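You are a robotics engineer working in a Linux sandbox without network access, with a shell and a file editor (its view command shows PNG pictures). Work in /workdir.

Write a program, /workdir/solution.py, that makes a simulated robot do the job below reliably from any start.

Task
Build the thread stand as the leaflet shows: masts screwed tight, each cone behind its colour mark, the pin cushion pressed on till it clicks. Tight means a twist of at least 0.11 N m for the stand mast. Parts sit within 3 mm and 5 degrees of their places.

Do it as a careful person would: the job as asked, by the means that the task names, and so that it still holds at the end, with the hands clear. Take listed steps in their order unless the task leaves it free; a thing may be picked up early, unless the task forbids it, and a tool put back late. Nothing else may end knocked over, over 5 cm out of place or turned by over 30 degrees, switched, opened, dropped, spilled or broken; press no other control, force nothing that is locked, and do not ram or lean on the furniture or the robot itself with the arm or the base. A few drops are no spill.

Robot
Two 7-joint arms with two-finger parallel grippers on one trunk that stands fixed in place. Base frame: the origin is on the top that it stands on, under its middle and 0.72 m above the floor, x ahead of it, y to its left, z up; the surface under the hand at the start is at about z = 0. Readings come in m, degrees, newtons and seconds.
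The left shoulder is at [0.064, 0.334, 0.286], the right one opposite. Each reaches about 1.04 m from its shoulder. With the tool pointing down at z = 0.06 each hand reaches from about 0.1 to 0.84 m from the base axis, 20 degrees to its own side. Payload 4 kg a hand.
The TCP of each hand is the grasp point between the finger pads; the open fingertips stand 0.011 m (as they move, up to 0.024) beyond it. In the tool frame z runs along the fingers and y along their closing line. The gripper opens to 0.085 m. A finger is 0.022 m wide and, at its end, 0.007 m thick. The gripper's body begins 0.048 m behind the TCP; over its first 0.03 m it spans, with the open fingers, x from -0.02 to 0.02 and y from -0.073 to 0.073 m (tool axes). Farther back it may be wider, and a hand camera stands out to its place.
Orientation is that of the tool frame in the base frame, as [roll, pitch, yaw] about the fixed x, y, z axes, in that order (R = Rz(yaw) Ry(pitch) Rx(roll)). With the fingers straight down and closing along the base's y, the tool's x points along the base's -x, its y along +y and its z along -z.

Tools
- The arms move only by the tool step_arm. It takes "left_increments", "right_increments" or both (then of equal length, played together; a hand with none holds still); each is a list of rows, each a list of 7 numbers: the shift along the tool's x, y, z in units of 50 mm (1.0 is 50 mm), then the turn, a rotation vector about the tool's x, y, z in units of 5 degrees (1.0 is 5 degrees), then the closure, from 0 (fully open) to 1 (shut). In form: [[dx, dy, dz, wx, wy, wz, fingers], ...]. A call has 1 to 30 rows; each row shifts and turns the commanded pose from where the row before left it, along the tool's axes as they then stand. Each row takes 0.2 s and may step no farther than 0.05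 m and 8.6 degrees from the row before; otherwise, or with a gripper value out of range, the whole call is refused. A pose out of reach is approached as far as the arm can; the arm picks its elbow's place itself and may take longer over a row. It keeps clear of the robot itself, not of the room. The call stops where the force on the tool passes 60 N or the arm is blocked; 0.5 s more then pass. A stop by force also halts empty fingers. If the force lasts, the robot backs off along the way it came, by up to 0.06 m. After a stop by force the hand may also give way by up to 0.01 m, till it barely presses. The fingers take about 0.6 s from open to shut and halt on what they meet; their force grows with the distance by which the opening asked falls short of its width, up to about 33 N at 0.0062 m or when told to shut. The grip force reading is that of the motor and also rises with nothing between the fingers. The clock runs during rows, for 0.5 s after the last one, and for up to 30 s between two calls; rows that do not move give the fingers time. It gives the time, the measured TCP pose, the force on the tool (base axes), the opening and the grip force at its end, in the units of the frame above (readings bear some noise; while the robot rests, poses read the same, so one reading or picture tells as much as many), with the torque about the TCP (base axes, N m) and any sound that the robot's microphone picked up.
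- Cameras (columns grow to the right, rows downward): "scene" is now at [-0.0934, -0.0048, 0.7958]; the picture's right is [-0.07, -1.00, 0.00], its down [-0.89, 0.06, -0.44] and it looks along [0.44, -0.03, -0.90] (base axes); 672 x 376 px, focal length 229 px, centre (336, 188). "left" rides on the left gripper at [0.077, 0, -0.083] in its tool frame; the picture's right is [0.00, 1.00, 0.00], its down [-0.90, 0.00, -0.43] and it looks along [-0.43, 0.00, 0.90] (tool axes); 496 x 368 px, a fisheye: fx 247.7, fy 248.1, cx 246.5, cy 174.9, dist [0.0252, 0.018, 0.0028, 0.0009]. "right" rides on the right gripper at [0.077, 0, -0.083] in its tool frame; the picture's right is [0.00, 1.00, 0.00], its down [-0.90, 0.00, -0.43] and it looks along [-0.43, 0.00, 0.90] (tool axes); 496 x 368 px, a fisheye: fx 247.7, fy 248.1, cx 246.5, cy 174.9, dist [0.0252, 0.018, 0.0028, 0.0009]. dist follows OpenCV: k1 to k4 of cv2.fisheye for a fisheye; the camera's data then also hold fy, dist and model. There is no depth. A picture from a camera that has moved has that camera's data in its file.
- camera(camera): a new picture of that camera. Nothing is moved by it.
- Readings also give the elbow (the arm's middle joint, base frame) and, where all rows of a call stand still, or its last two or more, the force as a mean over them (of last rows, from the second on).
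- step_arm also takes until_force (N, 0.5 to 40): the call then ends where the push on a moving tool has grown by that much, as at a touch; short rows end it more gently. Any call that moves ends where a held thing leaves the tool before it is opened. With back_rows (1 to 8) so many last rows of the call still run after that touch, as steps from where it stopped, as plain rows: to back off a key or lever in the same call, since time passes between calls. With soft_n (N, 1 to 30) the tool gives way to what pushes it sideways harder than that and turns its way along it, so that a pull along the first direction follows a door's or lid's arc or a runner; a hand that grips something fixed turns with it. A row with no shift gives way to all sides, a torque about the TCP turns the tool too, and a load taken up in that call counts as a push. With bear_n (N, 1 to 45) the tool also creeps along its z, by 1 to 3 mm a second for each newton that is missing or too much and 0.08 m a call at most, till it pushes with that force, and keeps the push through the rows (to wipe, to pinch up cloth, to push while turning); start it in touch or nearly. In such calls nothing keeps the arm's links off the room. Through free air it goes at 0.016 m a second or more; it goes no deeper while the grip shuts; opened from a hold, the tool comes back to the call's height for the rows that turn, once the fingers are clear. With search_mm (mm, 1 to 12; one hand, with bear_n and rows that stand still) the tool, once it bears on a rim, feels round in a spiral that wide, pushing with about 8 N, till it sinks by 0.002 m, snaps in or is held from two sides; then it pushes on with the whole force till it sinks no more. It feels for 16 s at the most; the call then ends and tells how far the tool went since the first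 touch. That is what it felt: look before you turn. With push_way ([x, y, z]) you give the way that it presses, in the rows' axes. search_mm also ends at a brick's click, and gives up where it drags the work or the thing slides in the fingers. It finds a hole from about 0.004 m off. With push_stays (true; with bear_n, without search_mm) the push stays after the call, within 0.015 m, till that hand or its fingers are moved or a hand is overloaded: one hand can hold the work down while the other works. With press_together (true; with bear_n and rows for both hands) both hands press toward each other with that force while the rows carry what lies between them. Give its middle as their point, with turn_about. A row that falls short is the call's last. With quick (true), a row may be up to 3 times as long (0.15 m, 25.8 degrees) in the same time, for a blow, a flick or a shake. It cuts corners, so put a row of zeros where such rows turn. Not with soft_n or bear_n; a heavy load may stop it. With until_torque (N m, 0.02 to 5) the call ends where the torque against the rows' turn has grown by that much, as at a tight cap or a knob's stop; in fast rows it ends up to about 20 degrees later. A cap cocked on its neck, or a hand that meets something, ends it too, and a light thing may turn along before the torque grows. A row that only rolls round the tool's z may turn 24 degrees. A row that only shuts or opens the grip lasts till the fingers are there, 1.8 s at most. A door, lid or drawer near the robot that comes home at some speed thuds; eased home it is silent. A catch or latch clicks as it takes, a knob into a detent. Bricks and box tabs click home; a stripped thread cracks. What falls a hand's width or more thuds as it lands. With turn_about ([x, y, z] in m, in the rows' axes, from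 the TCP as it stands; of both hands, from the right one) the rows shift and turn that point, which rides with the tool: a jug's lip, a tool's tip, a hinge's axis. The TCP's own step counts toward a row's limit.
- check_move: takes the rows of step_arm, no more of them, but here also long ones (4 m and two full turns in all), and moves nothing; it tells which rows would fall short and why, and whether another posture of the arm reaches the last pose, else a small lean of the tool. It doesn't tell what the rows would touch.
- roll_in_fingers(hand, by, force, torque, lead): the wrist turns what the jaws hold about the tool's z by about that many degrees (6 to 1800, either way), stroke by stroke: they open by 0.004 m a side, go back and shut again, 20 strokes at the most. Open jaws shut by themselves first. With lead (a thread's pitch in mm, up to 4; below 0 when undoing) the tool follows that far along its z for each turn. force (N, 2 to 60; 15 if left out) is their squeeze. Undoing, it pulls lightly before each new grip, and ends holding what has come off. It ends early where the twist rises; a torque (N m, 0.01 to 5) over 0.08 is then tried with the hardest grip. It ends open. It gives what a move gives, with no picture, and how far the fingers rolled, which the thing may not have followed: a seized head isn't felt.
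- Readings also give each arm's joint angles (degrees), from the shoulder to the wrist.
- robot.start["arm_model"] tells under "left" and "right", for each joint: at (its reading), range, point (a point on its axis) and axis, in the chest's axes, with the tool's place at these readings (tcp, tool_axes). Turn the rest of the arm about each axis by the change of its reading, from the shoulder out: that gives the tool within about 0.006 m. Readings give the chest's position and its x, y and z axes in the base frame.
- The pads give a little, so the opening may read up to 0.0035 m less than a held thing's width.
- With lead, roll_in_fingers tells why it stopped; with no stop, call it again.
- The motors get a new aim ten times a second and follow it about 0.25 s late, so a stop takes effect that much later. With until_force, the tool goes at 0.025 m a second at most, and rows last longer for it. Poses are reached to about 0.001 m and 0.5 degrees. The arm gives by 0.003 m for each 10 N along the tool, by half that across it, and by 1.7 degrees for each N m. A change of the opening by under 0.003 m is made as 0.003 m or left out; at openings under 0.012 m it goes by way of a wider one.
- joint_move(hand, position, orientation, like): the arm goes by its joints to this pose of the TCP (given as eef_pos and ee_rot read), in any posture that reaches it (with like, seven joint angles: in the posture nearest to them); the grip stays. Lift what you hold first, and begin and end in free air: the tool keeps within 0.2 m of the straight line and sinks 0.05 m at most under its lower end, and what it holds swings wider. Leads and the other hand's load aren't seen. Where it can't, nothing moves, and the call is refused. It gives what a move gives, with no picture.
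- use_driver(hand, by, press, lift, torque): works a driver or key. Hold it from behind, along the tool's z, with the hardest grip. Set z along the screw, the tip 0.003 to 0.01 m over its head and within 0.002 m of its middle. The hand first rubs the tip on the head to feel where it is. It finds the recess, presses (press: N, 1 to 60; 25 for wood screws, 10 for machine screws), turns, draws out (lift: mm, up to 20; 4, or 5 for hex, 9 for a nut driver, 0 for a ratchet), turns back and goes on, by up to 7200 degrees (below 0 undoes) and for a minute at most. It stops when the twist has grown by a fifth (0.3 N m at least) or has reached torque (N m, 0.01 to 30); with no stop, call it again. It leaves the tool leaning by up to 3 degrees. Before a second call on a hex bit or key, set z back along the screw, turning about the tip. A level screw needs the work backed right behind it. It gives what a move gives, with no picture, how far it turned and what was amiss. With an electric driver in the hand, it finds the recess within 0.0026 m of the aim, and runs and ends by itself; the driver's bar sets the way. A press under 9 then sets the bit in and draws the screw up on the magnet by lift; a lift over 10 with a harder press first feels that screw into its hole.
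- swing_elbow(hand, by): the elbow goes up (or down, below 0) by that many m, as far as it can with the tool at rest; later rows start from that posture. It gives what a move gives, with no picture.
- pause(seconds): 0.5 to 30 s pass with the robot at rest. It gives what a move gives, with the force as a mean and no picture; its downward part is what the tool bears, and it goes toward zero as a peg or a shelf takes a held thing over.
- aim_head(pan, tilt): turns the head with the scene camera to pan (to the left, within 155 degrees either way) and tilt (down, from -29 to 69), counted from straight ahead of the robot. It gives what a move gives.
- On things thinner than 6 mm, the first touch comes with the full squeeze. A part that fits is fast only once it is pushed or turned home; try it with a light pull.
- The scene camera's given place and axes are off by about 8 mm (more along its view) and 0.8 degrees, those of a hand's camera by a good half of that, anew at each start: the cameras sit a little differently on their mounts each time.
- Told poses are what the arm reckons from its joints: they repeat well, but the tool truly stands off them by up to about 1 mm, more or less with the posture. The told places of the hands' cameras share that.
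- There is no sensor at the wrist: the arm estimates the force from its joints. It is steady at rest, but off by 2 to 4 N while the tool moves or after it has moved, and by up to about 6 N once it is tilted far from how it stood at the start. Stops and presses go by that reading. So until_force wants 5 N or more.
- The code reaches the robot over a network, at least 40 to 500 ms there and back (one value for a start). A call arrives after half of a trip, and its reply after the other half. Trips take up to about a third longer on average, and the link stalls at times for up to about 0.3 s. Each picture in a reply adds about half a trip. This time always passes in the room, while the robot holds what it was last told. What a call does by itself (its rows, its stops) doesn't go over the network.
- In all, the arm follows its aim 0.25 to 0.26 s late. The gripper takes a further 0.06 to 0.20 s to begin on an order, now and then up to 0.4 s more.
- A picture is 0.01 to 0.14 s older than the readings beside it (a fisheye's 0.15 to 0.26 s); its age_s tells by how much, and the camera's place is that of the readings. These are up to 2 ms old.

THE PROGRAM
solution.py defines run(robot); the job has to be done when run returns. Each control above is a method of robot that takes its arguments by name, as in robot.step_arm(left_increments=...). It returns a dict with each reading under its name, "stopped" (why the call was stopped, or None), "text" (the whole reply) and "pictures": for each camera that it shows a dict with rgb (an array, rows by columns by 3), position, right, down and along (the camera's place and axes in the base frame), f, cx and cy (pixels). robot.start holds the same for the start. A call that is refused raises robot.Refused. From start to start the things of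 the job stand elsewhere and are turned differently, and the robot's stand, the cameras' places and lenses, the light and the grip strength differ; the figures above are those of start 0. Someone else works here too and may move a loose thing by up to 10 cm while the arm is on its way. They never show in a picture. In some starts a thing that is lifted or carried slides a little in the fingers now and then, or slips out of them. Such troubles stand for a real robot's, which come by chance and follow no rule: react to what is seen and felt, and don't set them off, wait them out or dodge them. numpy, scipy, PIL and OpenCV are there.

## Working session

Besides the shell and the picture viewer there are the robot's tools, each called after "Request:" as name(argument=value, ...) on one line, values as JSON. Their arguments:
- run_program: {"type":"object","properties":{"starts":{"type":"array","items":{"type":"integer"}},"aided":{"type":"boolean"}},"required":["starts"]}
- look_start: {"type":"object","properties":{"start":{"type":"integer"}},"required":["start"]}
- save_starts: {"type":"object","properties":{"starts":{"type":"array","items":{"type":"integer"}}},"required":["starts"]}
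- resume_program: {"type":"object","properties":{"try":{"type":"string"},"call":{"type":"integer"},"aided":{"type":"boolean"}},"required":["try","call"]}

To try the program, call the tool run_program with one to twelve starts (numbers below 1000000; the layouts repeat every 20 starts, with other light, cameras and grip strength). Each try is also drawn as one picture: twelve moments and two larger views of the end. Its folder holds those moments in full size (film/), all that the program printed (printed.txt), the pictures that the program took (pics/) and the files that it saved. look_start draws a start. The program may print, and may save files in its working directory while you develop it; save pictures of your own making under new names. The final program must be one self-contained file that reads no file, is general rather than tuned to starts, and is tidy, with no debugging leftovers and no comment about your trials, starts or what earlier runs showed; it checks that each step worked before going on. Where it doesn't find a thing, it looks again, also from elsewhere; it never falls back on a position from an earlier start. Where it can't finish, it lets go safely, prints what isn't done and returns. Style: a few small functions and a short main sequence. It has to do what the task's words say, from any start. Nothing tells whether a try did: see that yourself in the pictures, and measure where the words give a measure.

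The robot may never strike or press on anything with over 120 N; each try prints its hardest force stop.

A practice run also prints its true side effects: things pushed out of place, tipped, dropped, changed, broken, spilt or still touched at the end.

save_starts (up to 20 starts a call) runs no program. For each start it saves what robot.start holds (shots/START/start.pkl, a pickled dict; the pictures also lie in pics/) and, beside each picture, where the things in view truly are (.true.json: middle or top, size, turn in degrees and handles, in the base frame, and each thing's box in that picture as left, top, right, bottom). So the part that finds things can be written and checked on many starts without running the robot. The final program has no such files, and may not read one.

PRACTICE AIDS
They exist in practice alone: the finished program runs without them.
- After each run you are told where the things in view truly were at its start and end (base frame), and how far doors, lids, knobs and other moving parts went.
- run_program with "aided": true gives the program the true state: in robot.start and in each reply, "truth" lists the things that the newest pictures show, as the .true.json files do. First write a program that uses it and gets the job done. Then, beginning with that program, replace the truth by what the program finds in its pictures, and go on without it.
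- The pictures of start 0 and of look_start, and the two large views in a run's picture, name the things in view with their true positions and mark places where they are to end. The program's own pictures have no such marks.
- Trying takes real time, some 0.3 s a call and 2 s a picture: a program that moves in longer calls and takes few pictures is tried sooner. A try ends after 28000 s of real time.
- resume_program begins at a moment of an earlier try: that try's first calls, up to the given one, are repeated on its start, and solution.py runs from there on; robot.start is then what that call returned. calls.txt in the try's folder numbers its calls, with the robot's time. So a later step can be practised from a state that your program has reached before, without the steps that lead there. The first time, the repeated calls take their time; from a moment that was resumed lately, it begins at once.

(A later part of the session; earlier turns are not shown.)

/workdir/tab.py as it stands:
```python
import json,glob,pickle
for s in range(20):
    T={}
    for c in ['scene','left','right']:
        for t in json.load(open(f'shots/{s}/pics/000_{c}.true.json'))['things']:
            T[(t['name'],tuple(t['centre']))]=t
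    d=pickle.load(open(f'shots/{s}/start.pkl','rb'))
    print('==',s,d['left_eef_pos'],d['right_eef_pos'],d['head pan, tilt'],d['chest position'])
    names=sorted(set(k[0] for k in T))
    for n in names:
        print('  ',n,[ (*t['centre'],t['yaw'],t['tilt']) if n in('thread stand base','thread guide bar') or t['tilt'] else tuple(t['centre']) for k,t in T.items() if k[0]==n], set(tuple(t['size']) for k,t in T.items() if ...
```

```bash
cd /workdir; python3 tab.py | head -120; cat shots/0/pics/000_scene.true.json | head -60; cat dev/ba.py | head -120
```

```text
== 0 [0.3762, -0.0088, 0.2534] [0.4759, -0.3985, 0.3305] [-4.1, 63.8] [-0.0003, -0.0, 0.2856]
   cone holder [(0.198, 0.189, 0.024), (0.292, 0.144, 0.024), (0.363, 0.172, 0.024), (0.466, 0.186, 0.024)] {(0.046, 0.046, 0.032)}
   spindle [(0.22, 0.245, 0.038), (0.29, 0.245, 0.038), (0.36, 0.245, 0.038), (0.43, 0.245, 0.038)] {(0.008, 0.008, 0.06)}
   stand mast [(0.435, -0.345, 0.077)] {(0.025, 0.025, 0.138)}
   thimble [(0.225, -0.487, 0.02)] {(0.018, 0.018, 0.023)}
   thread guide bar [(0.325, 0.087, 0.019, 0.0, 0)] {(0.27, 0.022, 0.006)}
   thread stand base [(0.275, -0.197, 0.018, -177.0, 0)] {(0.29, 0.16, 0.036)}
   twist cone [(0.355, -0.49, 0.041), (0.425, -0.41, 0.041), (0.435, -0.49, 0.041), (0.355, -0.415, 0.041)] {(0.044, 0.044, 0.066)}
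== 1 [0.4495, 0.0944, 0.2999] [0.4515, -0.302, 0.2479] [-10.7, 68.8] [0.0, 0.0001, 0.2857]
   cone holder [(0.189, 0.211, 0.024), (0.287, 0.222, 0.024), (0.385, 0.246, 0.024), (0.489, 0.233, 0.021, 82.0, 14)] {(0.046, 0.046, 0.032)}
   spindle [(0.22, 0.295, 0.038), (0.29, 0.295, 0.038), (0.36, 0.295, 0.038), (0.43, 0.295, 0.038)] {(0.008, 0.008, 0.06)}
   stand mast [(0.422, -0.289, 0.077)] {(0.025, 0.025, 0.138)}
   thimble [(0.174, -0.417, 0.02)] {(0.018, 0.018, 0.023)}
   thread guide bar [(0.325, 0.137, 0.019, 0.0, 0)] {(0.27, 0.022, 0.006)}
   thread stand base [(0.245, -0.085, 0.018, 23.0, 0)] {(0.29, 0.16, 0.036)}
   twist cone [(0.336, -0.43, 0.041), (0.419, -0.359, 0.041), (0.416, -0.434, 0.041), (0.352, -0.362, 0.041)] {(0.044, 0.044, 0.066)}
== 2 [0.4039, 0.2207, 0.3263] [0.4421, -0.1266, 0.3365] [11.2, 61.0] [-0.0002, -0.0001, 0.2858]
   cone holder [(0.104, 0.43, 0.016), (0.318, 0.317, 0.024), (0.411, 0.308, 0.024), (0.483, 0.33, 0.024)] {(0.046, 0.046, 0.032)}
   spindle [(0.252, 0.39, 0.038), (0.322, 0.39, 0.038), (0.392, 0.389, 0.038), (0.462, 0.388, 0.038)] {(0.008, 0.008, 0.06)}
   stand mast [(0.483, -0.194, 0.077)] {(0.025, 0.025, 0.138)}
   thimble [(0.32, -0.153, 0.02)] {(0.018, 0.018, 0.023)}
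   thread guide bar [(0.355, 0.231, 0.019, -1.0, 0)] {(0.27, 0.022, 0.006)}
   thread stand base [(0.335, 0.062, 0.018, -15.0, 0)] {(0.29, 0.16, 0.036)}
   twist cone [(0.393, -0.333, 0.041), (0.478, -0.263, 0.041), (0.473, -0.338, 0.041), (0.398, -0.258, 0.041)] {(0.044, 0.044, 0.066)}
== 3 [0.439, 0.1352, 0.3449] [0.4836, -0.2487, 0.2539] [-14.5, 58.7] [0.0001, -0.0001, 0.2859]
   cone holder [(0.212, 0.222, 0.024), (0.287, 0.222, 0.024), (0.433, 0.191, 0.024), (0.485, 0.331, 0.021, -26.0, 14)] {(0.046, 0.046, 0.032)}
   spindle [(0.22, 0.295, 0.038), (0.29, 0.295, 0.038), (0.36, 0.295, 0.038), (0.43, 0.295, 0.038)] {(0.008, 0.008, 0.06)}
   stand mast [(0.428, -0.283, 0.077)] {(0.025, 0.025, 0.138)}
   thimble [(0.261, -0.417, 0.02)] {(0.018, 0.018, 0.023)}
   thread guide bar [(0.325, 0.137, 0.019, 0.0, 0)] {(0.27, 0.022, 0.006)}
   thread stand base [(0.258, -0.092, 0.018, -162.0, 0)] {(0.29, 0.16, 0.036)}
   twist cone [(0.348, -0.428, 0.041), (0.428, -0.353, 0.041), (0.428, -0.428, 0.041), (0.348, -0.353, 0.041)] {(0.044, 0.044, 0.066)}
== 4 [0.4394, 0.1353, 0.2958] [0.481, -0.253, 0.3124] [9.9, 67.8] [0.0002, -0.0001, 0.2858]
   cone holder [(0.19, 0.281, 0.024), (0.438, 0.351, 0.021, 86.0, 14), (0.283, 0.277, 0.024), (0.41, 0.255, 0.024)] {(0.046, 0.046, 0.032)}
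   spindle [(0.17, 0.345, 0.038), (0.24, 0.345, 0.038), (0.31, 0.345, 0.038), (0.38, 0.345, 0.038)] {(0.008, 0.008, 0.06)}
   stand mast [(0.385, -0.245, 0.077)] {(0.025, 0.025, 0.138)}
   thimble [(0.17, -0.363, 0.02)] {(0.018, 0.018, 0.023)}
   thread guide bar [(0.275, 0.187, 0.019, 0.0, 0)] {(0.27, 0.022, 0.006)}
   thread stand base [(0.188, -0.035, 0.018, -83.0, 0)] {(0.29, 0.16, 0.036)}
   twist cone [(0.305, -0.39, 0.041), (0.385, -0.315, 0.041), (0.385, -0.39, 0.041), (0.305, -0.315, 0.041)] {(0.044, 0.044, 0.066)}
== 5 [0.4502, 0.0964, 0.319] [0.4941, -0.2261, 0.2727] [9.3, 67.7] [0.0002, 0.0, 0.286]
   cone holder [(0.213, 0.297, 0.021, -56.0, 15), (0.273, 0.216, 0.024), (0.413, 0.222, 0.024), (0.532, 0.326, 0.022, 54.0, 18)] {(0.046, 0.046, 0.032)}
   spindle [(0.27, 0.295, 0.038), (0.34, 0.295, 0.038), (0.41, 0.295, 0.038), (0.48, 0.295, 0.038)] {(0.008, 0.008, 0.06)}
   stand mast [(0.485, -0.295, 0.077)] {(0.025, 0.025, 0.138)}
   thimble [(0.334, -0.261, 0.02)] {(0.018, 0.018, 0.023)}
   thread guide bar [(0.375, 0.137, 0.019, 0.0, 0)] {(0.27, 0.022, 0.006)}
   thread stand base [(0.354, -0.061, 0.018, -173.0, 0)] {(0.29, 0.16, 0.036)}
   twist cone [(0.405, -0.44, 0.041), (0.485, -0.365, 0.041), (0.485, -0.44, 0.041), (0.42, -0.371, 0.041)] {(0.044, 0.044, 0.066)}
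== 6 [0.4899, 0.2349, 0.2574] [0.4856, -0.2444, 0.3104] [-0.9, 62.6] [0.0001, -0.0002, 0.2857]
   cone holder [(0.169, 0.251, 0.023, -56.0, 20), (0.287, 0.272, 0.024), (0.163, 0.34, 0.021, 62.0, 15), (0.397, 0.275, 0.024)] {(0.046, 0.046, 0.032)}
   spindle [(0.22, 0.345, 0.038), (0.29, 0.345, 0.038), (0.36, 0.345, 0.038), (0.43, 0.345, 0.038)] {(0.008, 0.008, 0.06)}
   stand mast [(0.435, -0.245, 0.077)] {(0.025, 0.025, 0.138)}
   thimble [(0.201, -0.25, 0.02)] {(0.018, 0.018, 0.023)}
   thread guide bar [(0.325, 0.187, 0.019, 0.0, 0)] {(0.27, 0.022, 0.006)}
   thread stand base [(0.305, -0.054, 0.018, -19.0, 0)] {(0.29, 0.16, 0.036)}
   twist cone [(0.355, -0.39, 0.041), (0.427, -0.329, 0.041), (0.435, -0.39, 0.041), (0.355, -0.315, 0.041)] {(0.044, 0.044, 0.066)}
== 7 [0.4389, 0.1366, 0.3482] [0.4286, -0.1666, 0.3103] [18.3, 67.2] [0.0001, -0.0001, 0.2857]
   cone holder [(0.167, 0.257, 0.022, 125.0, 18), (0.265, 0.243, 0.024), (0.388, 0.268, 0.024), (0.47, 0.256, 0.024)] {(0.046, 0.046, 0.032)}
   spindle [(0.22, 0.345, 0.038), (0.29, 0.345, 0.038), (0.36, 0.345, 0.038), (0.43, 0.345, 0.038)] {(0.008, 0.008, 0.06)}
   stand mast [(0.435, -0.245, 0.077)] {(0.025, 0.025, 0.138)}
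   thimble [(0.268, -0.395, 0.02)] {(0.018, 0.018, 0.023)}
   thread guide bar [(0.325, 0.187, 0.019, 0.0, 0)] {(0.27, 0.022, 0.006)}
   thread stand base [(0.235, -0.031, 0.018, -113.0, 0)] {(0.29, 0.16, 0.036)}
   twist cone [(0.355, -0.39, 0.041), (0.434, -0.298, 0.041), (0.435, -0.39, 0.041), (0.363, -0.306, 0.041)] {(0.044, 0.044, 0.066)}
== 8 [0.4971, 0.2194, 0.2524] [0.4252, -0.175, 0.304] [-4.2, 61.0] [0.0, -0.0001, 0.2857]
   cone holder [(0.212, 0.272, 0.024), (0.295, 0.254, 0.024), (0.385, 0.303, 0.024), (0.482, 0.244, 0.023, 69.0, 21)] {(0.046, 0.046, 0.032)}
   spindle [(0.22, 0.345, 0.038), (0.29, 0.345, 0.038), (0.36, 0.345, 0.038), (0.43, 0.345, 0.038)] {(0.008, 0.008, 0.06)}
   stand mast [(0.435, -0.245, 0.077)] {(0.025, 0.025, 0.138)}
   thimble [(0.204, -0.235, 0.02)] {(0.018, 0.018, 0.023)}
   thread guide bar [(0.325, 0.187, 0.019, 0.0, 0)] {(0.27, 0.022, 0.006)}
   thread stand base [(0.285, -0.025, 0.018, -82.0, 0)] {(0.29, 0.16, 0.036)}
   twist cone [(0.355, -0.39, 0.041), (0.435, -0.315, 0.041), (0.435, -0.39, 0.041), (0.355, -0.315, 0.041)] {(0.044, 0.044, 0.066)}
== 9 [0.4323, 0.1556, 0.2736] [0.4349, -0.1501, 0.2726] [3.5, 60.0] [-0.0002, 0.0, 0.2857]
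   cone holder [(0.229, 0.241, 0.024), (0.337, 0.272, 0.024), (0.409, 0.284, 0.024), (0.531, 0.266, 0.023, 159.0, 22)] {(0.046, 0.046, 0.032)}
   spindle [(0.27, 0.345, 0.038), (0.34, 0.345, 0.038), (0.41, 0.345, 0.038), (0.48, 0.345, 0.038)] {(0.008, 0.008, 0.06)}
   stand mast [(0.485, -0.245, 0.077)] {(0.025, 0.025, 0.138)}
   thimble [(0.239, -0.374, 0.02)] {(0.018, 0.018, 0.023)}
   thread guide bar [(0.375, 0.187, 0.019, 0.0, 0)] {(0.27, 0.022, 0.006)}
   thread stand base [(0.332, 0.012, 0.018, -172.0, 0)] {(0.29, 0.16, 0.036)}
   twist cone [(0.405, -0.39, 0.041), (0.485, -0.315, 0.041), (0.485, -0.39, 0.041), (0.405, -0.315, 0.041)] {(0.044, 0.044, 0.066)}
== 10 [0.4509, 0.3039, 0.319] [0.3713, -0.0615, 0.3096] [2.7, 65.0] [0.0, -0.0, 0.2859]
   cone holder [(0.162, 0.407, 0.021, -35.0, 14), (0.252, 0.3, 0.024), (0.357, 0.296, 0.024), (0.458, 0.351, 0.024)] {(0.046, 0.046, 0.032)}
   spindle [(0.22, 0.395, 0.038), (0.29, 0.395, 0.038), (0.36, 0.395, 0.038), (0.43, 0.395, 0.038)] {(0.008, 0.008, 0.06)}
   stand mast [(0.435, -0.195, 0.077)] {(0.025, 0.025, 0.138)}
   thimble [(0.373, -0.4, 0.009, -10.0, 90)] {(0.018, 0.018, 0.023)}
   thread guide bar [(0.325, 0.237, 0.019, 0.0, 0)] {(0.27, 0.022, 0.006)}
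   thread stand base [(0.282, 0.029, 0.018, -11.0, 0)] {(0.29, 0.16, 0.036)}
   twist cone [(0.355, -0.34, 0.041), (0.449, -0.262, 0.041), (0.435, -0.34, 0.041), (0.355, -0.265, 0.041)] {(0.044, 0.044, 0.066)}
== 11 [0.4171, 0.1928, 0.271] [0.4361, -0.1458, 0.2595] [-8.2, 61.8] [0.0, -0.0, 0.2858]
   cone holder [(0.177, 0.26, 0.024), (0.286, 0.247, 0.024), (0.377, 0.261, 0.024), (0.484, 0.376, 0.022, 15.0, 17)] {(0.046, 0.046, 0.032)}
   spindle [(0.22, 0.345, 0.038), (0.29, 0.345, 0.038), (0.36, 0.345, 0.038), (0.43, 0.345, 0.038)] {(0.008, 0.008, 0.06)}
   stand mast [(0.435, -0.245, 0.077)] {(0.025, 0.025, 0.138)}
   thimble [(0.224, -0.224, 0.02)] {(0.018, 0.018, 0.023)}
   thread guide bar [(0.325, 0.187, 0.019, 0.0, 0)] {(0.27, 0.022, 0.006)}
   thread stand base [(0.335, -0.017, 0.018, -86.0, 0)] {(0.29, 0.16, 0.036)}
   twist cone [(0.355, -0.39, 0.041), (0.423, -0.316, 0.041), (0.435, -0.39, 0.041), (0.355, -0.315, 0.041)] {(0.044, 0.044, 0.066)}
== 12 [0.5676, 0.3986, 0.2499] [0.4341, -0.1518, 0.3099] [5.7, 60.9] [-0.0, -0.0, 0.2859]
   cone holder [(0.215, 0.397, 0.022, -87.0, 16), (0.257, 0.294, 0.024), (0.413, 0.322, 0.024), (0.488, 0.322, 0.024)] {(0.046, 0.046, 0.032)}
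   spindle [(0.27, 0.395, 0.038), (0.34, 0.395, 0.038), (0.41, 0.395, 0.038), (0.48, 0.395, 0.038)] {(0.008, 0.008, 0.06)}
   stand mast [(0.485, -0.195, 0.077)] {(0.025, 0.025, 0.138)}
   thimble [(0.348, -0.216, 0.02)] {(0.018, 0.018, 0.023)}
   thread guide bar [(0.375, 0.237, 0.019, 0.0, 0)] {(0.27, 0.022, 0.006)}
   thread stand base [(0.325, 0.02, 0.018, -120.0, 0)] {(0.29, 0.16, 0.036)}
   twist cone [(0.405, -0.34, 0.041), (0.473, -0.258, 0.041), (0.485, -0.34, 0.041), (0.405, -0.265, 0.041)] {(0.044, 0.044, 0.066)}
== 13 [0.4376, 0.1425, 0.3286] [0.5123, -0.1823, 0.2467] [-0.7, 63.1] [0.0002, -0.0, 0.2858]
   cone holder [(0.164, 0.363, 0.023, 1.0, 20), (0.196, 0.251, 0.024), (0.363, 0.261, 0.024), (0.477, 0.256, 0.021, -118.0, 16)] {(0.046, 0.046, 0.032)}
   spindle [(0.214, 0.351, 0.038), (0.284, 0.349, 0.038), (0.354, 0.346, 0.038), (0.424, 0.343, 0.038)] {(0.008, 0.008, 0.06)}
   stand mast [(0.435, -0.245, 0.077)] {(0.025, 0.025, 0.138)}
   thimble [(0.208, -0.335, 0.02)] {(0.018, 0.018, 0.023)}
   thread guide bar [(0.313, 0.189, 0.019, -2.0, 0)] {(0.27, 0.022, 0.006)}
   thread stand base [(0.258, -0.031, 0.018, -138.0, 0)] {(0.29, 0.16, 0.036)}
   twist cone [(0.355, -0.39, 0.041), (0.435, -0.315, 0.041), (0.435, -0.39, 0.041), (0.355, -0.315, 0.041)] {(0.044, 0.044, 0.066)}
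== 14 [0.4801, 0.2546, 0.248] [0.4281, -0.1693, 0.3035] [7.5, 61.5] [-0.0001, -0.0001, 0.2858]
   cone holder [(0.255, 0.33, 0.024), (0.33, 0.326, 0.024), (0.406, 0.322, 0.024), (0.468, 0.293, 0.024)] {(0.046, 0.046, 0.032)}
   spindle [(0.267, 0.402, 0.038), (0.337, 0.399, 0.038), (0.407, 0.395, 0.038), (0.477, 0.392, 0.038)] {(0.008, 0.008, 0.06)}
   stand mast [(0.485, -0.195, 0.077)] {(0.025, 0.025, 0.138)}
   thimble [(0.327, -0.359, 0.02)] {(0.018, 0.018, 0.023)}
   thread guide bar [(0.364, 0.239, 0.019, -3.0, 0)] {(0.27, 0.022, 0.006)}
   thread stand base [(0.34, -0.013, 0.018, 166.0, 0)] {(0.29, 0.16, 0.036)}
   twist cone [(0.39, -0.33, 0.041), (0.485, -0.265, 0.041), (0.485, -0.34, 0.041), (0.405, -0.265, 0.041)] {(0.044, 0.044, 0.066)}
{"time_s": 0.0, "things": [{"name": "thread stand base", "centre": [0.275, -0.197, 0.018], "size": [0.29, 0.16, 0.036], "yaw": -177.0, "tilt": 0, "foot_top_z": [0.0, 0.036], "box": [349, 155, 408, 230]}, {"name": "spindle", "centre": [0.22, 0.245, 0.038], "size": [0.008, 0.008, 0.06], "yaw": 90.0, "tilt": 0, "foot_top_z": [0.008, 0.068]}, {"name": "cone holder", "centre": [0.198, 0.189, 0.024], "size": [0.046, 0.046, 0.032], "yaw": 165.0, "tilt": 0, "foot_top_z": [0.008, 0.04], "box": [266, 211, 280, 224]}, {"name": "twist cone", "centre": [0.355, -0.49, 0.041], "size": [0.044, 0.044, 0.066], "yaw": 90.0, "tilt": 0, "foot_top_z": [0.008, 0.074], "box": [440, 154, 455, 171]}, {"name": "spindle", "centre": [0.29, 0.245, 0.038], "size": [0.008, 0.008, 0.06], "yaw": 90.0, "tilt": 0, "foot_top_z": [0.008, 0.068]}, {"name": "cone holder", "centre": [0.292, 0.144, 0.024], "size": [0.046, 0.046, 0.032], "yaw": -9.0, "tilt": 0, "foot_top_z": [0.008, 0.04], "box": [280, 187, 292, 198]}, {"name": "twist cone", "centre": [0.425, -0.41, 0.041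], "size": [0.044, 0.044, 0.066], "yaw": 162.0, "tilt": 0, "foot_top_z": [0.008, 0.074], "box": [419, 141, 431, 157]}, {"name": "spindle", "centre": [0.36, 0.245, 0.038], "size": [0.008, 0.008, 0.06], "yaw": 90.0, "tilt": 0, "foot_top_z": [0.008, 0.068]}, {"name": "cone holder", "centre": [0.363, 0.172, 0.024], "size": [0.046, 0.046, 0.032], "yaw": 90.0, "tilt": 0, "foot_top_z": [0.008, 0.04], "box": [273, 171, 285, 182]}, {"name": "twist cone", "centre": [0.435, -0.49, 0.041], "size": [0.044, 0.044, 0.066], "yaw": 90.0, "tilt": 0, "foot_top_z": [0.008, 0.074], "box": [435, 137, 450, 154]}, {"name": "spindle", "centre": [0.43, 0.245, 0.038], "size": [0.008, 0.008, 0.06], "yaw": 90.0, "tilt": 0, "foot_top_z": [0.008, 0.068]}, {"name": "cone holder", "centre": [0.466, 0.186, 0.024], "size": [0.046, 0.046, 0.032], "yaw": -131.0, "tilt": 0, "foot_top_z": [0.008, 0.04], "box": [270, 149, 282, 160]}, {"name": "twist cone", "centre": [0.355, -0.415, 0.041], "size": [0.044, 0.044, 0.066], "yaw": 90.0, "tilt": 0, "foot_top_z": [0.008, 0.074], "box": [422, 156, 437, 172]}, {"name": "thread guide bar", "centre": [0.325, 0.087, 0.019], "size": [0.27, 0.022, 0.006], "yaw": 0.0, "tilt": 0, "foot_top_z": [0.016, 0.022], "box": [297, 153, 305, 217]}, {"name": "thimble", "centre": [0.225, -0.487, 0.02], "size": [0.018, 0.018, 0.023], "yaw": 14.0, "tilt": 0, "foot_top_z": [0.008, 0.031]}, {"name": "stand mast", "centre": [0.435, -0.345, 0.077], "size": [0.025, 0.025, 0.138], "yaw": 90.0, "tilt": 0, "foot_top_z": [0.008, 0.146], "box": [402, 130, 418, 155]}]}from cam import *
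from scipy.optimize import least_squares
from scipy import ndimage as ndi
ids=[42,45,49,52,56,60,63,67,70,74,77,81]
C=[load(f'../runs/004_start11/pics/{i:03d}_left.png') for i in ids]
a=np.radians(-86); ex=np.array([np.cos(a),np.sin(a),0]); ey=np.array([-np.sin(a),np.cos(a),0]); o=np.array([0.335,-0.017,0.02])
pts=np.array([(x,y) for y in (0,-0.034) for x in (-0.108,-0.036,0.036,0.108)])
obs=[]
for ci,c in enumerate(C):
    for k,(x,y) in enumerate(pts):
        p=o+x*ex+y*ey; w,h=(120,120) if k<4 else (240,120)
        uv=proj(c,p)
        if not(15<uv[0]<480 and 15<uv[1]<(350 if abs(uv[0]-248)<50 else 215)): continue
        im=rect(c,p,ex,ey,w,h,0.00025).astype(float)
        bg=np.median(im.reshape(-1,3),0); d=np.linalg.norm(im-bg,axis=2)
        m=d>0.5*np.percentile(ndi.gaussian_filter(d,3),98); l,n=ndi.label(m); i=np.argmax(np.bincount(l.ravel())[1:])+1
        m=l==i; cy,cx=ndi.center_of_mass(m); ar=m.sum()*0.0625
        if (k<4 and not 45<ar<80) or (k>=4 and not 290<ar<390): print('skip',ci,k,ar); continue
        q=p+(cx-(w-1)/2)*0.00025*ex+(cy-(h-1)/2)*0.00025*ey
        obs.append((ci,k,proj(c,q),ar))
print([round(np.mean([o_[3] for o_ in obs if o_[1]==k]),1) for k in range(8)])
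for nint in (6,9):
  for free in (0,1):
    def unpack(x):
        cal=x[:nint]; bx,by,bz,ba,pitch,y0,y1=x[9:16]
        P=np.array([(i*pitch,y,0) for y in (0,y1) for i in (-1.5,-.5,.5,1.5)])@Rot.from_euler('z',ba).as_matrix().T+[bx,by,bz]
        return cal,P
    def res(x):
        cal,P=unpack(x); cs=[adjust(c,cal) for c in C]; D=x[16:].reshape(-1,6)
        if free:
            cs=[adjust(c,d) for c,d in zip(cs,D)]
        return np.concatenate([proj(cs[ci],P[k])-uv for ci,k,uv,_ in obs]+[(D/[.0005,.0005,.0005,.001,.001,.001]).ravel()*0.1,x[:9]*1e-3])
    x0=np.r_[np.zeros(9),0.335,-0.017,0.02,a,0.072,0,-0.034,np.zeros(72)]
    s=least_squares(res,x0,x_scale=np.r_[[1e-3]*7,1,1,[1e-3]*79])
    r=s.fun[:2*len(obs)]
    print(nint,free,'rms',r.std().round(3),'cal',np.round(s.x[:3]*1e3,2),np.degrees(s.x[3:6]).round(2),s.x[6:9].round(4),'base',s.x[9:12].round(4),np.degrees(s.x[12]).round(2),s.x[13:16].round(5))
    if free: print((s.x[16:].reshape(-1,6)*1e3).round(2))
    np.save(f'cal11_left_{nint}{free}.npy',s.x[:16])
```

View /workdir/start0/pics/000_scene.png

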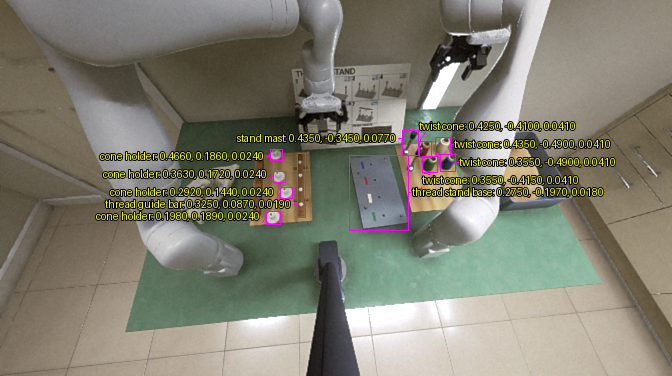

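```bash
cd /workdir; for r in 003 004 005 006 007 008; do echo $r; ls runs/${r}_start11/pics/*.png | xargs -n1 basename | tr '\n' ' '; echo; done; cat dev/sheet.py; python3 tab.py | tail -41; cat runs/003_start11/pics/000_left.json
```

```text
003
000_left.png 000_right.png 000_scene.png 005_right.png 007_right.png 009_right.png 011_right.png 014_right.png 016_right.png 018_right.png 020_right.png 023_right.png 025_right.png 029_right.png 031_right.png 033_right.png 036_right.png 038_right.png 040_left.png 043_left.png 045_left.png 046_scene.png 
004
000_left.png 000_right.png 000_scene.png 042_left.png 045_left.png 049_left.png 052_left.png 056_left.png 060_left.png 063_left.png 067_left.png 070_left.png 074_left.png 077_left.png 081_left.png 086_left.png 089_left.png 094_left.png 096_left.png 097_right.png 101_left.png 103_left.png 104_right.png 
005
000_left.png 000_right.png 000_scene.png 003_right.png 009_right.png 012_right.png 015_right.png 017_right.png 022_right.png 024_right.png 027_right.png 030_right.png 033_right.png 036_right.png 
006
034_right.png 038_right.png 044_right.png 049_right.png 055_right.png 061_right.png 066_right.png 072_right.png 
007
038_right.png 046_right.png 054_right.png 057_right.png 063_left.png 068_left.png 071_left.png 075_left.png 078_left.png 081_left.png 084_left.png 087_left.png 091_left.png 095_left.png 099_left.png 101_left.png 104_left.png 107_left.png 110_left.png 114_left.png 117_left.png 122_left.png 124_left.png 127_left.png 130_left.png 133_left.png 137_left.png 140_left.png 145_left.png 147_left.png 149_left.png 153_left.png 156_left.png 160_left.png 163_left.png 167_left.png 170_left.png 172_left.png 175_left.png 
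008
180_left.png 184_left.png 187_left.png 191_left.png 193_left.png 196_left.png 202_right.png 206_right.png 209_right.png 213_right.png 215_right.png 218_right.png 221_right.png 226_right.png 229_right.png 233_right.png 235_right.png 238_right.png 240_right.png 260_right.png 263_right.png 267_right.png 271_right.png 275_right.png 277_right.png 280_right.png 283_right.png 287_right.png 290_right.png 295_right.png 297_right.png 300_right.png 305_left.png 309_left.png 312_left.png 317_left.png 319_left.png 322_left.png 
import sys,cv2,numpy as np,glob,os
# usage: sheet.py out cols scale files...
out,cols,sc=sys.argv[1],int(sys.argv[2]),float(sys.argv[3])
ims=[]
for f in sys.argv[4:]:
    a=cv2.imread(f)
    if a.shape[1]==496: a=a[::-1,::-1]
    a=cv2.resize(a,None,fx=sc,fy=sc,interpolation=cv2.INTER_CUBIC if sc>=1 else cv2.INTER_AREA)
    cv2.putText(a,os.path.basename(f)[:-4],(4,14),0,0.45,(0,255,255),1)
    ims.append(a)
H=max(a.shape[0] for a in ims);W=max(a.shape[1] for a in ims)
rows=-(-len(ims)//cols)
S=np.zeros((rows*H,cols*W,3),np.uint8)
for i,a in enumerate(ims): S[i//cols*H:i//cols*H+a.shape[0],i%cols*W:i%cols*W+a.shape[1]]=a
cv2.imwrite(out,S)
   twist cone [(0.39, -0.33, 0.041), (0.485, -0.265, 0.041), (0.485, -0.34, 0.041), (0.405, -0.265, 0.041)] {(0.044, 0.044, 0.066)}
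== 15 [0.4827, 0.2495, 0.3197] [0.4974, -0.2195, 0.3077] [1.3, 60.5] [0.0001, 0.0001, 0.2857]
   cone holder [(0.184, 0.296, 0.024), (0.31, 0.27, 0.024), (0.382, 0.28, 0.024), (0.481, 0.272, 0.023, 1.0, 20)] {(0.046, 0.046, 0.032)}
   spindle [(0.22, 0.345, 0.038), (0.29, 0.345, 0.038), (0.36, 0.345, 0.038), (0.43, 0.345, 0.038)] {(0.008, 0.008, 0.06)}
   stand mast [(0.435, -0.245, 0.077)] {(0.025, 0.025, 0.138)}
   thimble [(0.275, -0.346, 0.02)] {(0.018, 0.018, 0.023)}
   thread guide bar [(0.325, 0.187, 0.019, 0.0, 0)] {(0.27, 0.022, 0.006)}
   thread stand base [(0.357, -0.026, 0.018, -79.0, 0)] {(0.29, 0.16, 0.036)}
   twist cone [(0.355, -0.39, 0.041), (0.435, -0.315, 0.041), (0.435, -0.39, 0.041), (0.361, -0.301, 0.041)] {(0.044, 0.044, 0.066)}
== 16 [0.4935, 0.3451, 0.3025] [0.4507, -0.091, 0.2637] [2.4, 61.2] [0.0001, -0.0, 0.2858]
   cone holder [(0.161, 0.322, 0.024), (0.237, 0.322, 0.024), (0.311, 0.302, 0.024), (0.415, 0.296, 0.024)] {(0.046, 0.046, 0.032)}
   spindle [(0.17, 0.395, 0.038), (0.24, 0.395, 0.038), (0.31, 0.395, 0.038), (0.38, 0.395, 0.038)] {(0.008, 0.008, 0.06)}
   stand mast [(0.379, -0.188, 0.077)] {(0.025, 0.025, 0.138)}
   thimble [(0.158, -0.357, 0.02)] {(0.018, 0.018, 0.023)}
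   thread guide bar [(0.275, 0.237, 0.019, 0.0, 0)] {(0.27, 0.022, 0.006)}
   thread stand base [(0.19, 0.029, 0.018, -87.0, 0)] {(0.29, 0.16, 0.036)}
   twist cone [(0.3, -0.333, 0.041), (0.379, -0.258, 0.041), (0.38, -0.333, 0.041), (0.299, -0.258, 0.041)] {(0.044, 0.044, 0.066)}
== 17 [0.3988, 0.2294, 0.3108] [0.5346, -0.0967, 0.2448] [5.6, 64.1] [0.0, 0.0, 0.2859]
   cone holder [(0.164, 0.301, 0.022, -47.0, 15), (0.283, 0.296, 0.024), (0.363, 0.322, 0.024), (0.456, 0.335, 0.024)] {(0.046, 0.046, 0.032)}
   spindle [(0.22, 0.395, 0.038), (0.29, 0.395, 0.038), (0.36, 0.395, 0.038), (0.43, 0.395, 0.038)] {(0.008, 0.008, 0.06)}
   stand mast [(0.435, -0.195, 0.077)] {(0.025, 0.025, 0.138)}
   thimble [(0.293, -0.355, 0.02)] {(0.018, 0.018, 0.023)}
   thread guide bar [(0.325, 0.237, 0.019, 0.0, 0)] {(0.27, 0.022, 0.006)}
   thread stand base [(0.253, 0.02, 0.018, 37.0, 0)] {(0.29, 0.16, 0.036)}
   twist cone [(0.355, -0.34, 0.041), (0.435, -0.265, 0.041), (0.435, -0.34, 0.041), (0.355, -0.265, 0.041)] {(0.044, 0.044, 0.066)}
== 18 [0.5379, 0.0735, 0.3159] [0.4461, -0.3109, 0.2903] [-24.2, 65.8] [0.0, -0.0, 0.2859]
   cone holder [(0.261, 0.193, 0.024), (0.472, 0.242, 0.024), (0.184, 0.201, 0.024), (0.373, 0.143, 0.024)] {(0.046, 0.046, 0.032)}
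   spindle [(0.22, 0.245, 0.038), (0.29, 0.245, 0.038), (0.36, 0.245, 0.038), (0.43, 0.245, 0.038)] {(0.008, 0.008, 0.06)}
   stand mast [(0.427, -0.339, 0.077)] {(0.025, 0.025, 0.138)}
   thimble [(0.283, -0.44, 0.02)] {(0.018, 0.018, 0.023)}
   thread guide bar [(0.325, 0.087, 0.019, 0.0, 0)] {(0.27, 0.022, 0.006)}
   thread stand base [(0.289, -0.111, 0.018, -26.0, 0)] {(0.29, 0.16, 0.036)}
   twist cone [(0.342, -0.481, 0.041), (0.424, -0.409, 0.041), (0.422, -0.484, 0.041), (0.344, -0.406, 0.041)] {(0.044, 0.044, 0.066)}
== 19 [0.4092, 0.2092, 0.3402] [0.493, -0.2273, 0.2844] [-11.0, 64.4] [-0.0001, -0.0001, 0.2858]
   cone holder [(0.191, 0.274, 0.024), (0.267, 0.273, 0.024), (0.356, 0.291, 0.024), (0.466, 0.291, 0.022, 49.0, 15)] {(0.046, 0.046, 0.032)}
   spindle [(0.2, 0.346, 0.038), (0.27, 0.346, 0.038), (0.34, 0.345, 0.038), (0.41, 0.344, 0.038)] {(0.008, 0.008, 0.06)}
   stand mast [(0.435, -0.245, 0.077)] {(0.025, 0.025, 0.138)}
   thimble [(0.25, -0.328, 0.02)] {(0.018, 0.018, 0.023)}
   thread guide bar [(0.303, 0.187, 0.019, -1.0, 0)] {(0.27, 0.022, 0.006)}
   thread stand base [(0.359, -0.039, 0.018, 94.0, 0)] {(0.29, 0.16, 0.036)}
   twist cone [(0.355, -0.39, 0.041), (0.435, -0.315, 0.041), (0.435, -0.39, 0.041), (0.355, -0.315, 0.041)] {(0.044, 0.044, 0.066)}
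{"position": [0.3398, 0.1926, 0.3539], "right": [0.0019, 1.0, 0.0008], "down": [0.9012, -0.002, 0.4333], "along": [0.4333, -0.0001, -0.9012], "f": 247.7, "cx": 246.5, "cy": 174.9, "fy": 248.1, "dist": [0.0252, 0.018, 0.0028, 0.0009], "model": "fisheye", "age_s": 0.173}
```

```bash
cd /workdir; python3 dev/sheet.py /tmp/s.png 4 1 $(ls runs/003_start11/pics/*_{left,right}.png | head -16)
```

```text
(no output)
```

View /tmp/s.png

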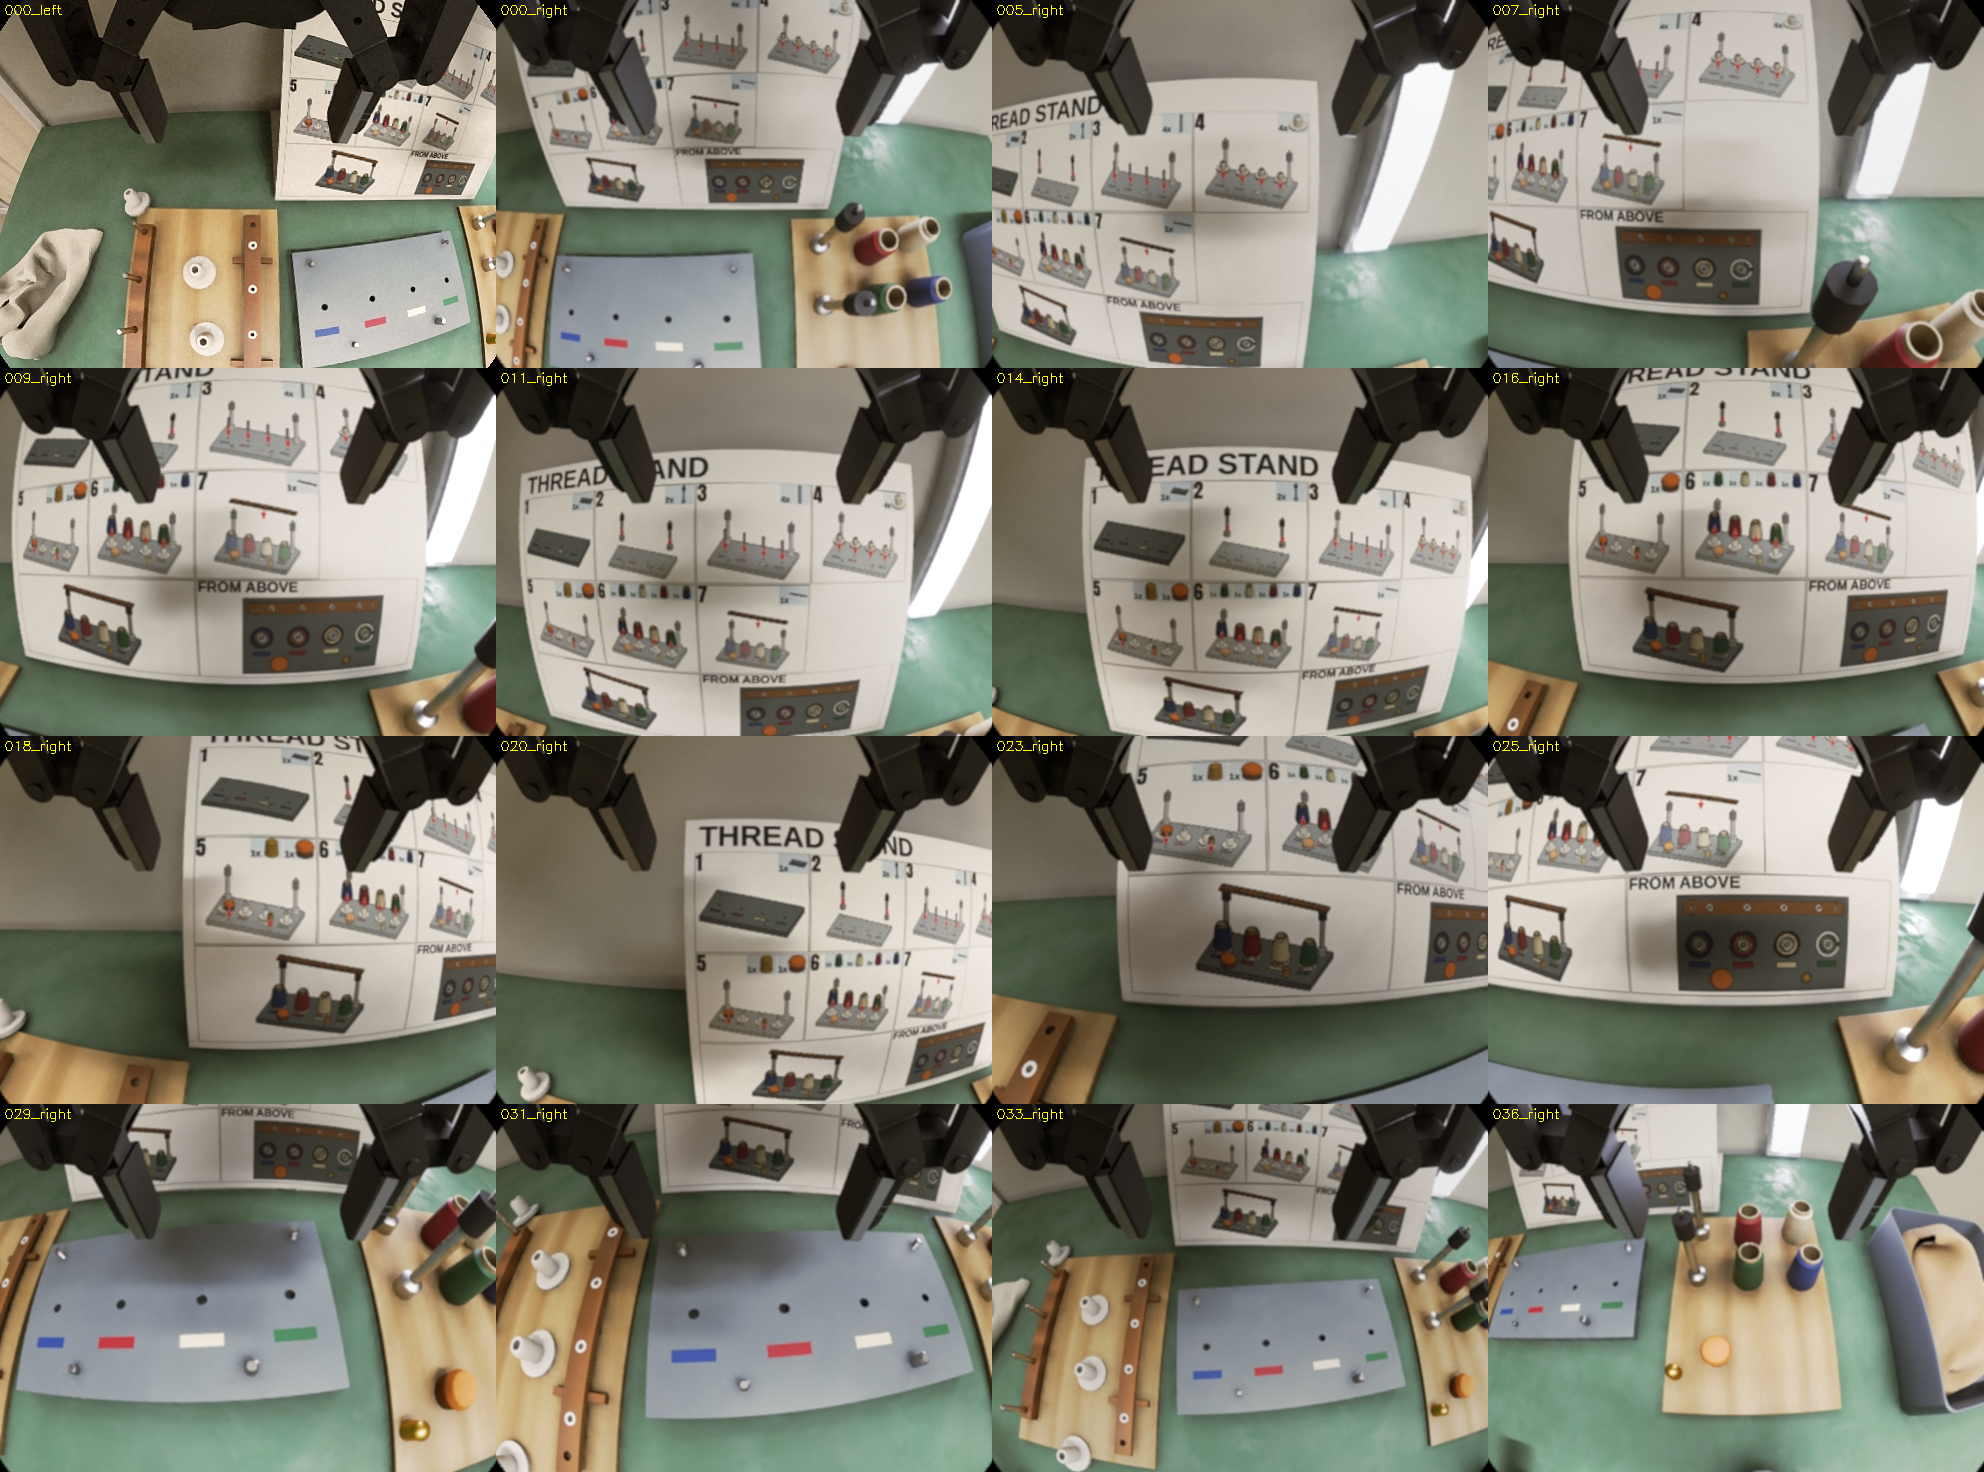

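```bash
cd /workdir; python3 dev/sheet.py /tmp/s.png 5 0.8 $(for i in 0 1 2 3 4 5 6 7 8 9; do echo shots/$i/pics/000_left.png shots/$i/pics/000_right.png; done); python3 dev/sheet.py /tmp/s2.png 4 0.74 $(for i in $(seq 0 19); do echo shots/$i/pics/000_scene.png; done)
```

```text
(no output)
```

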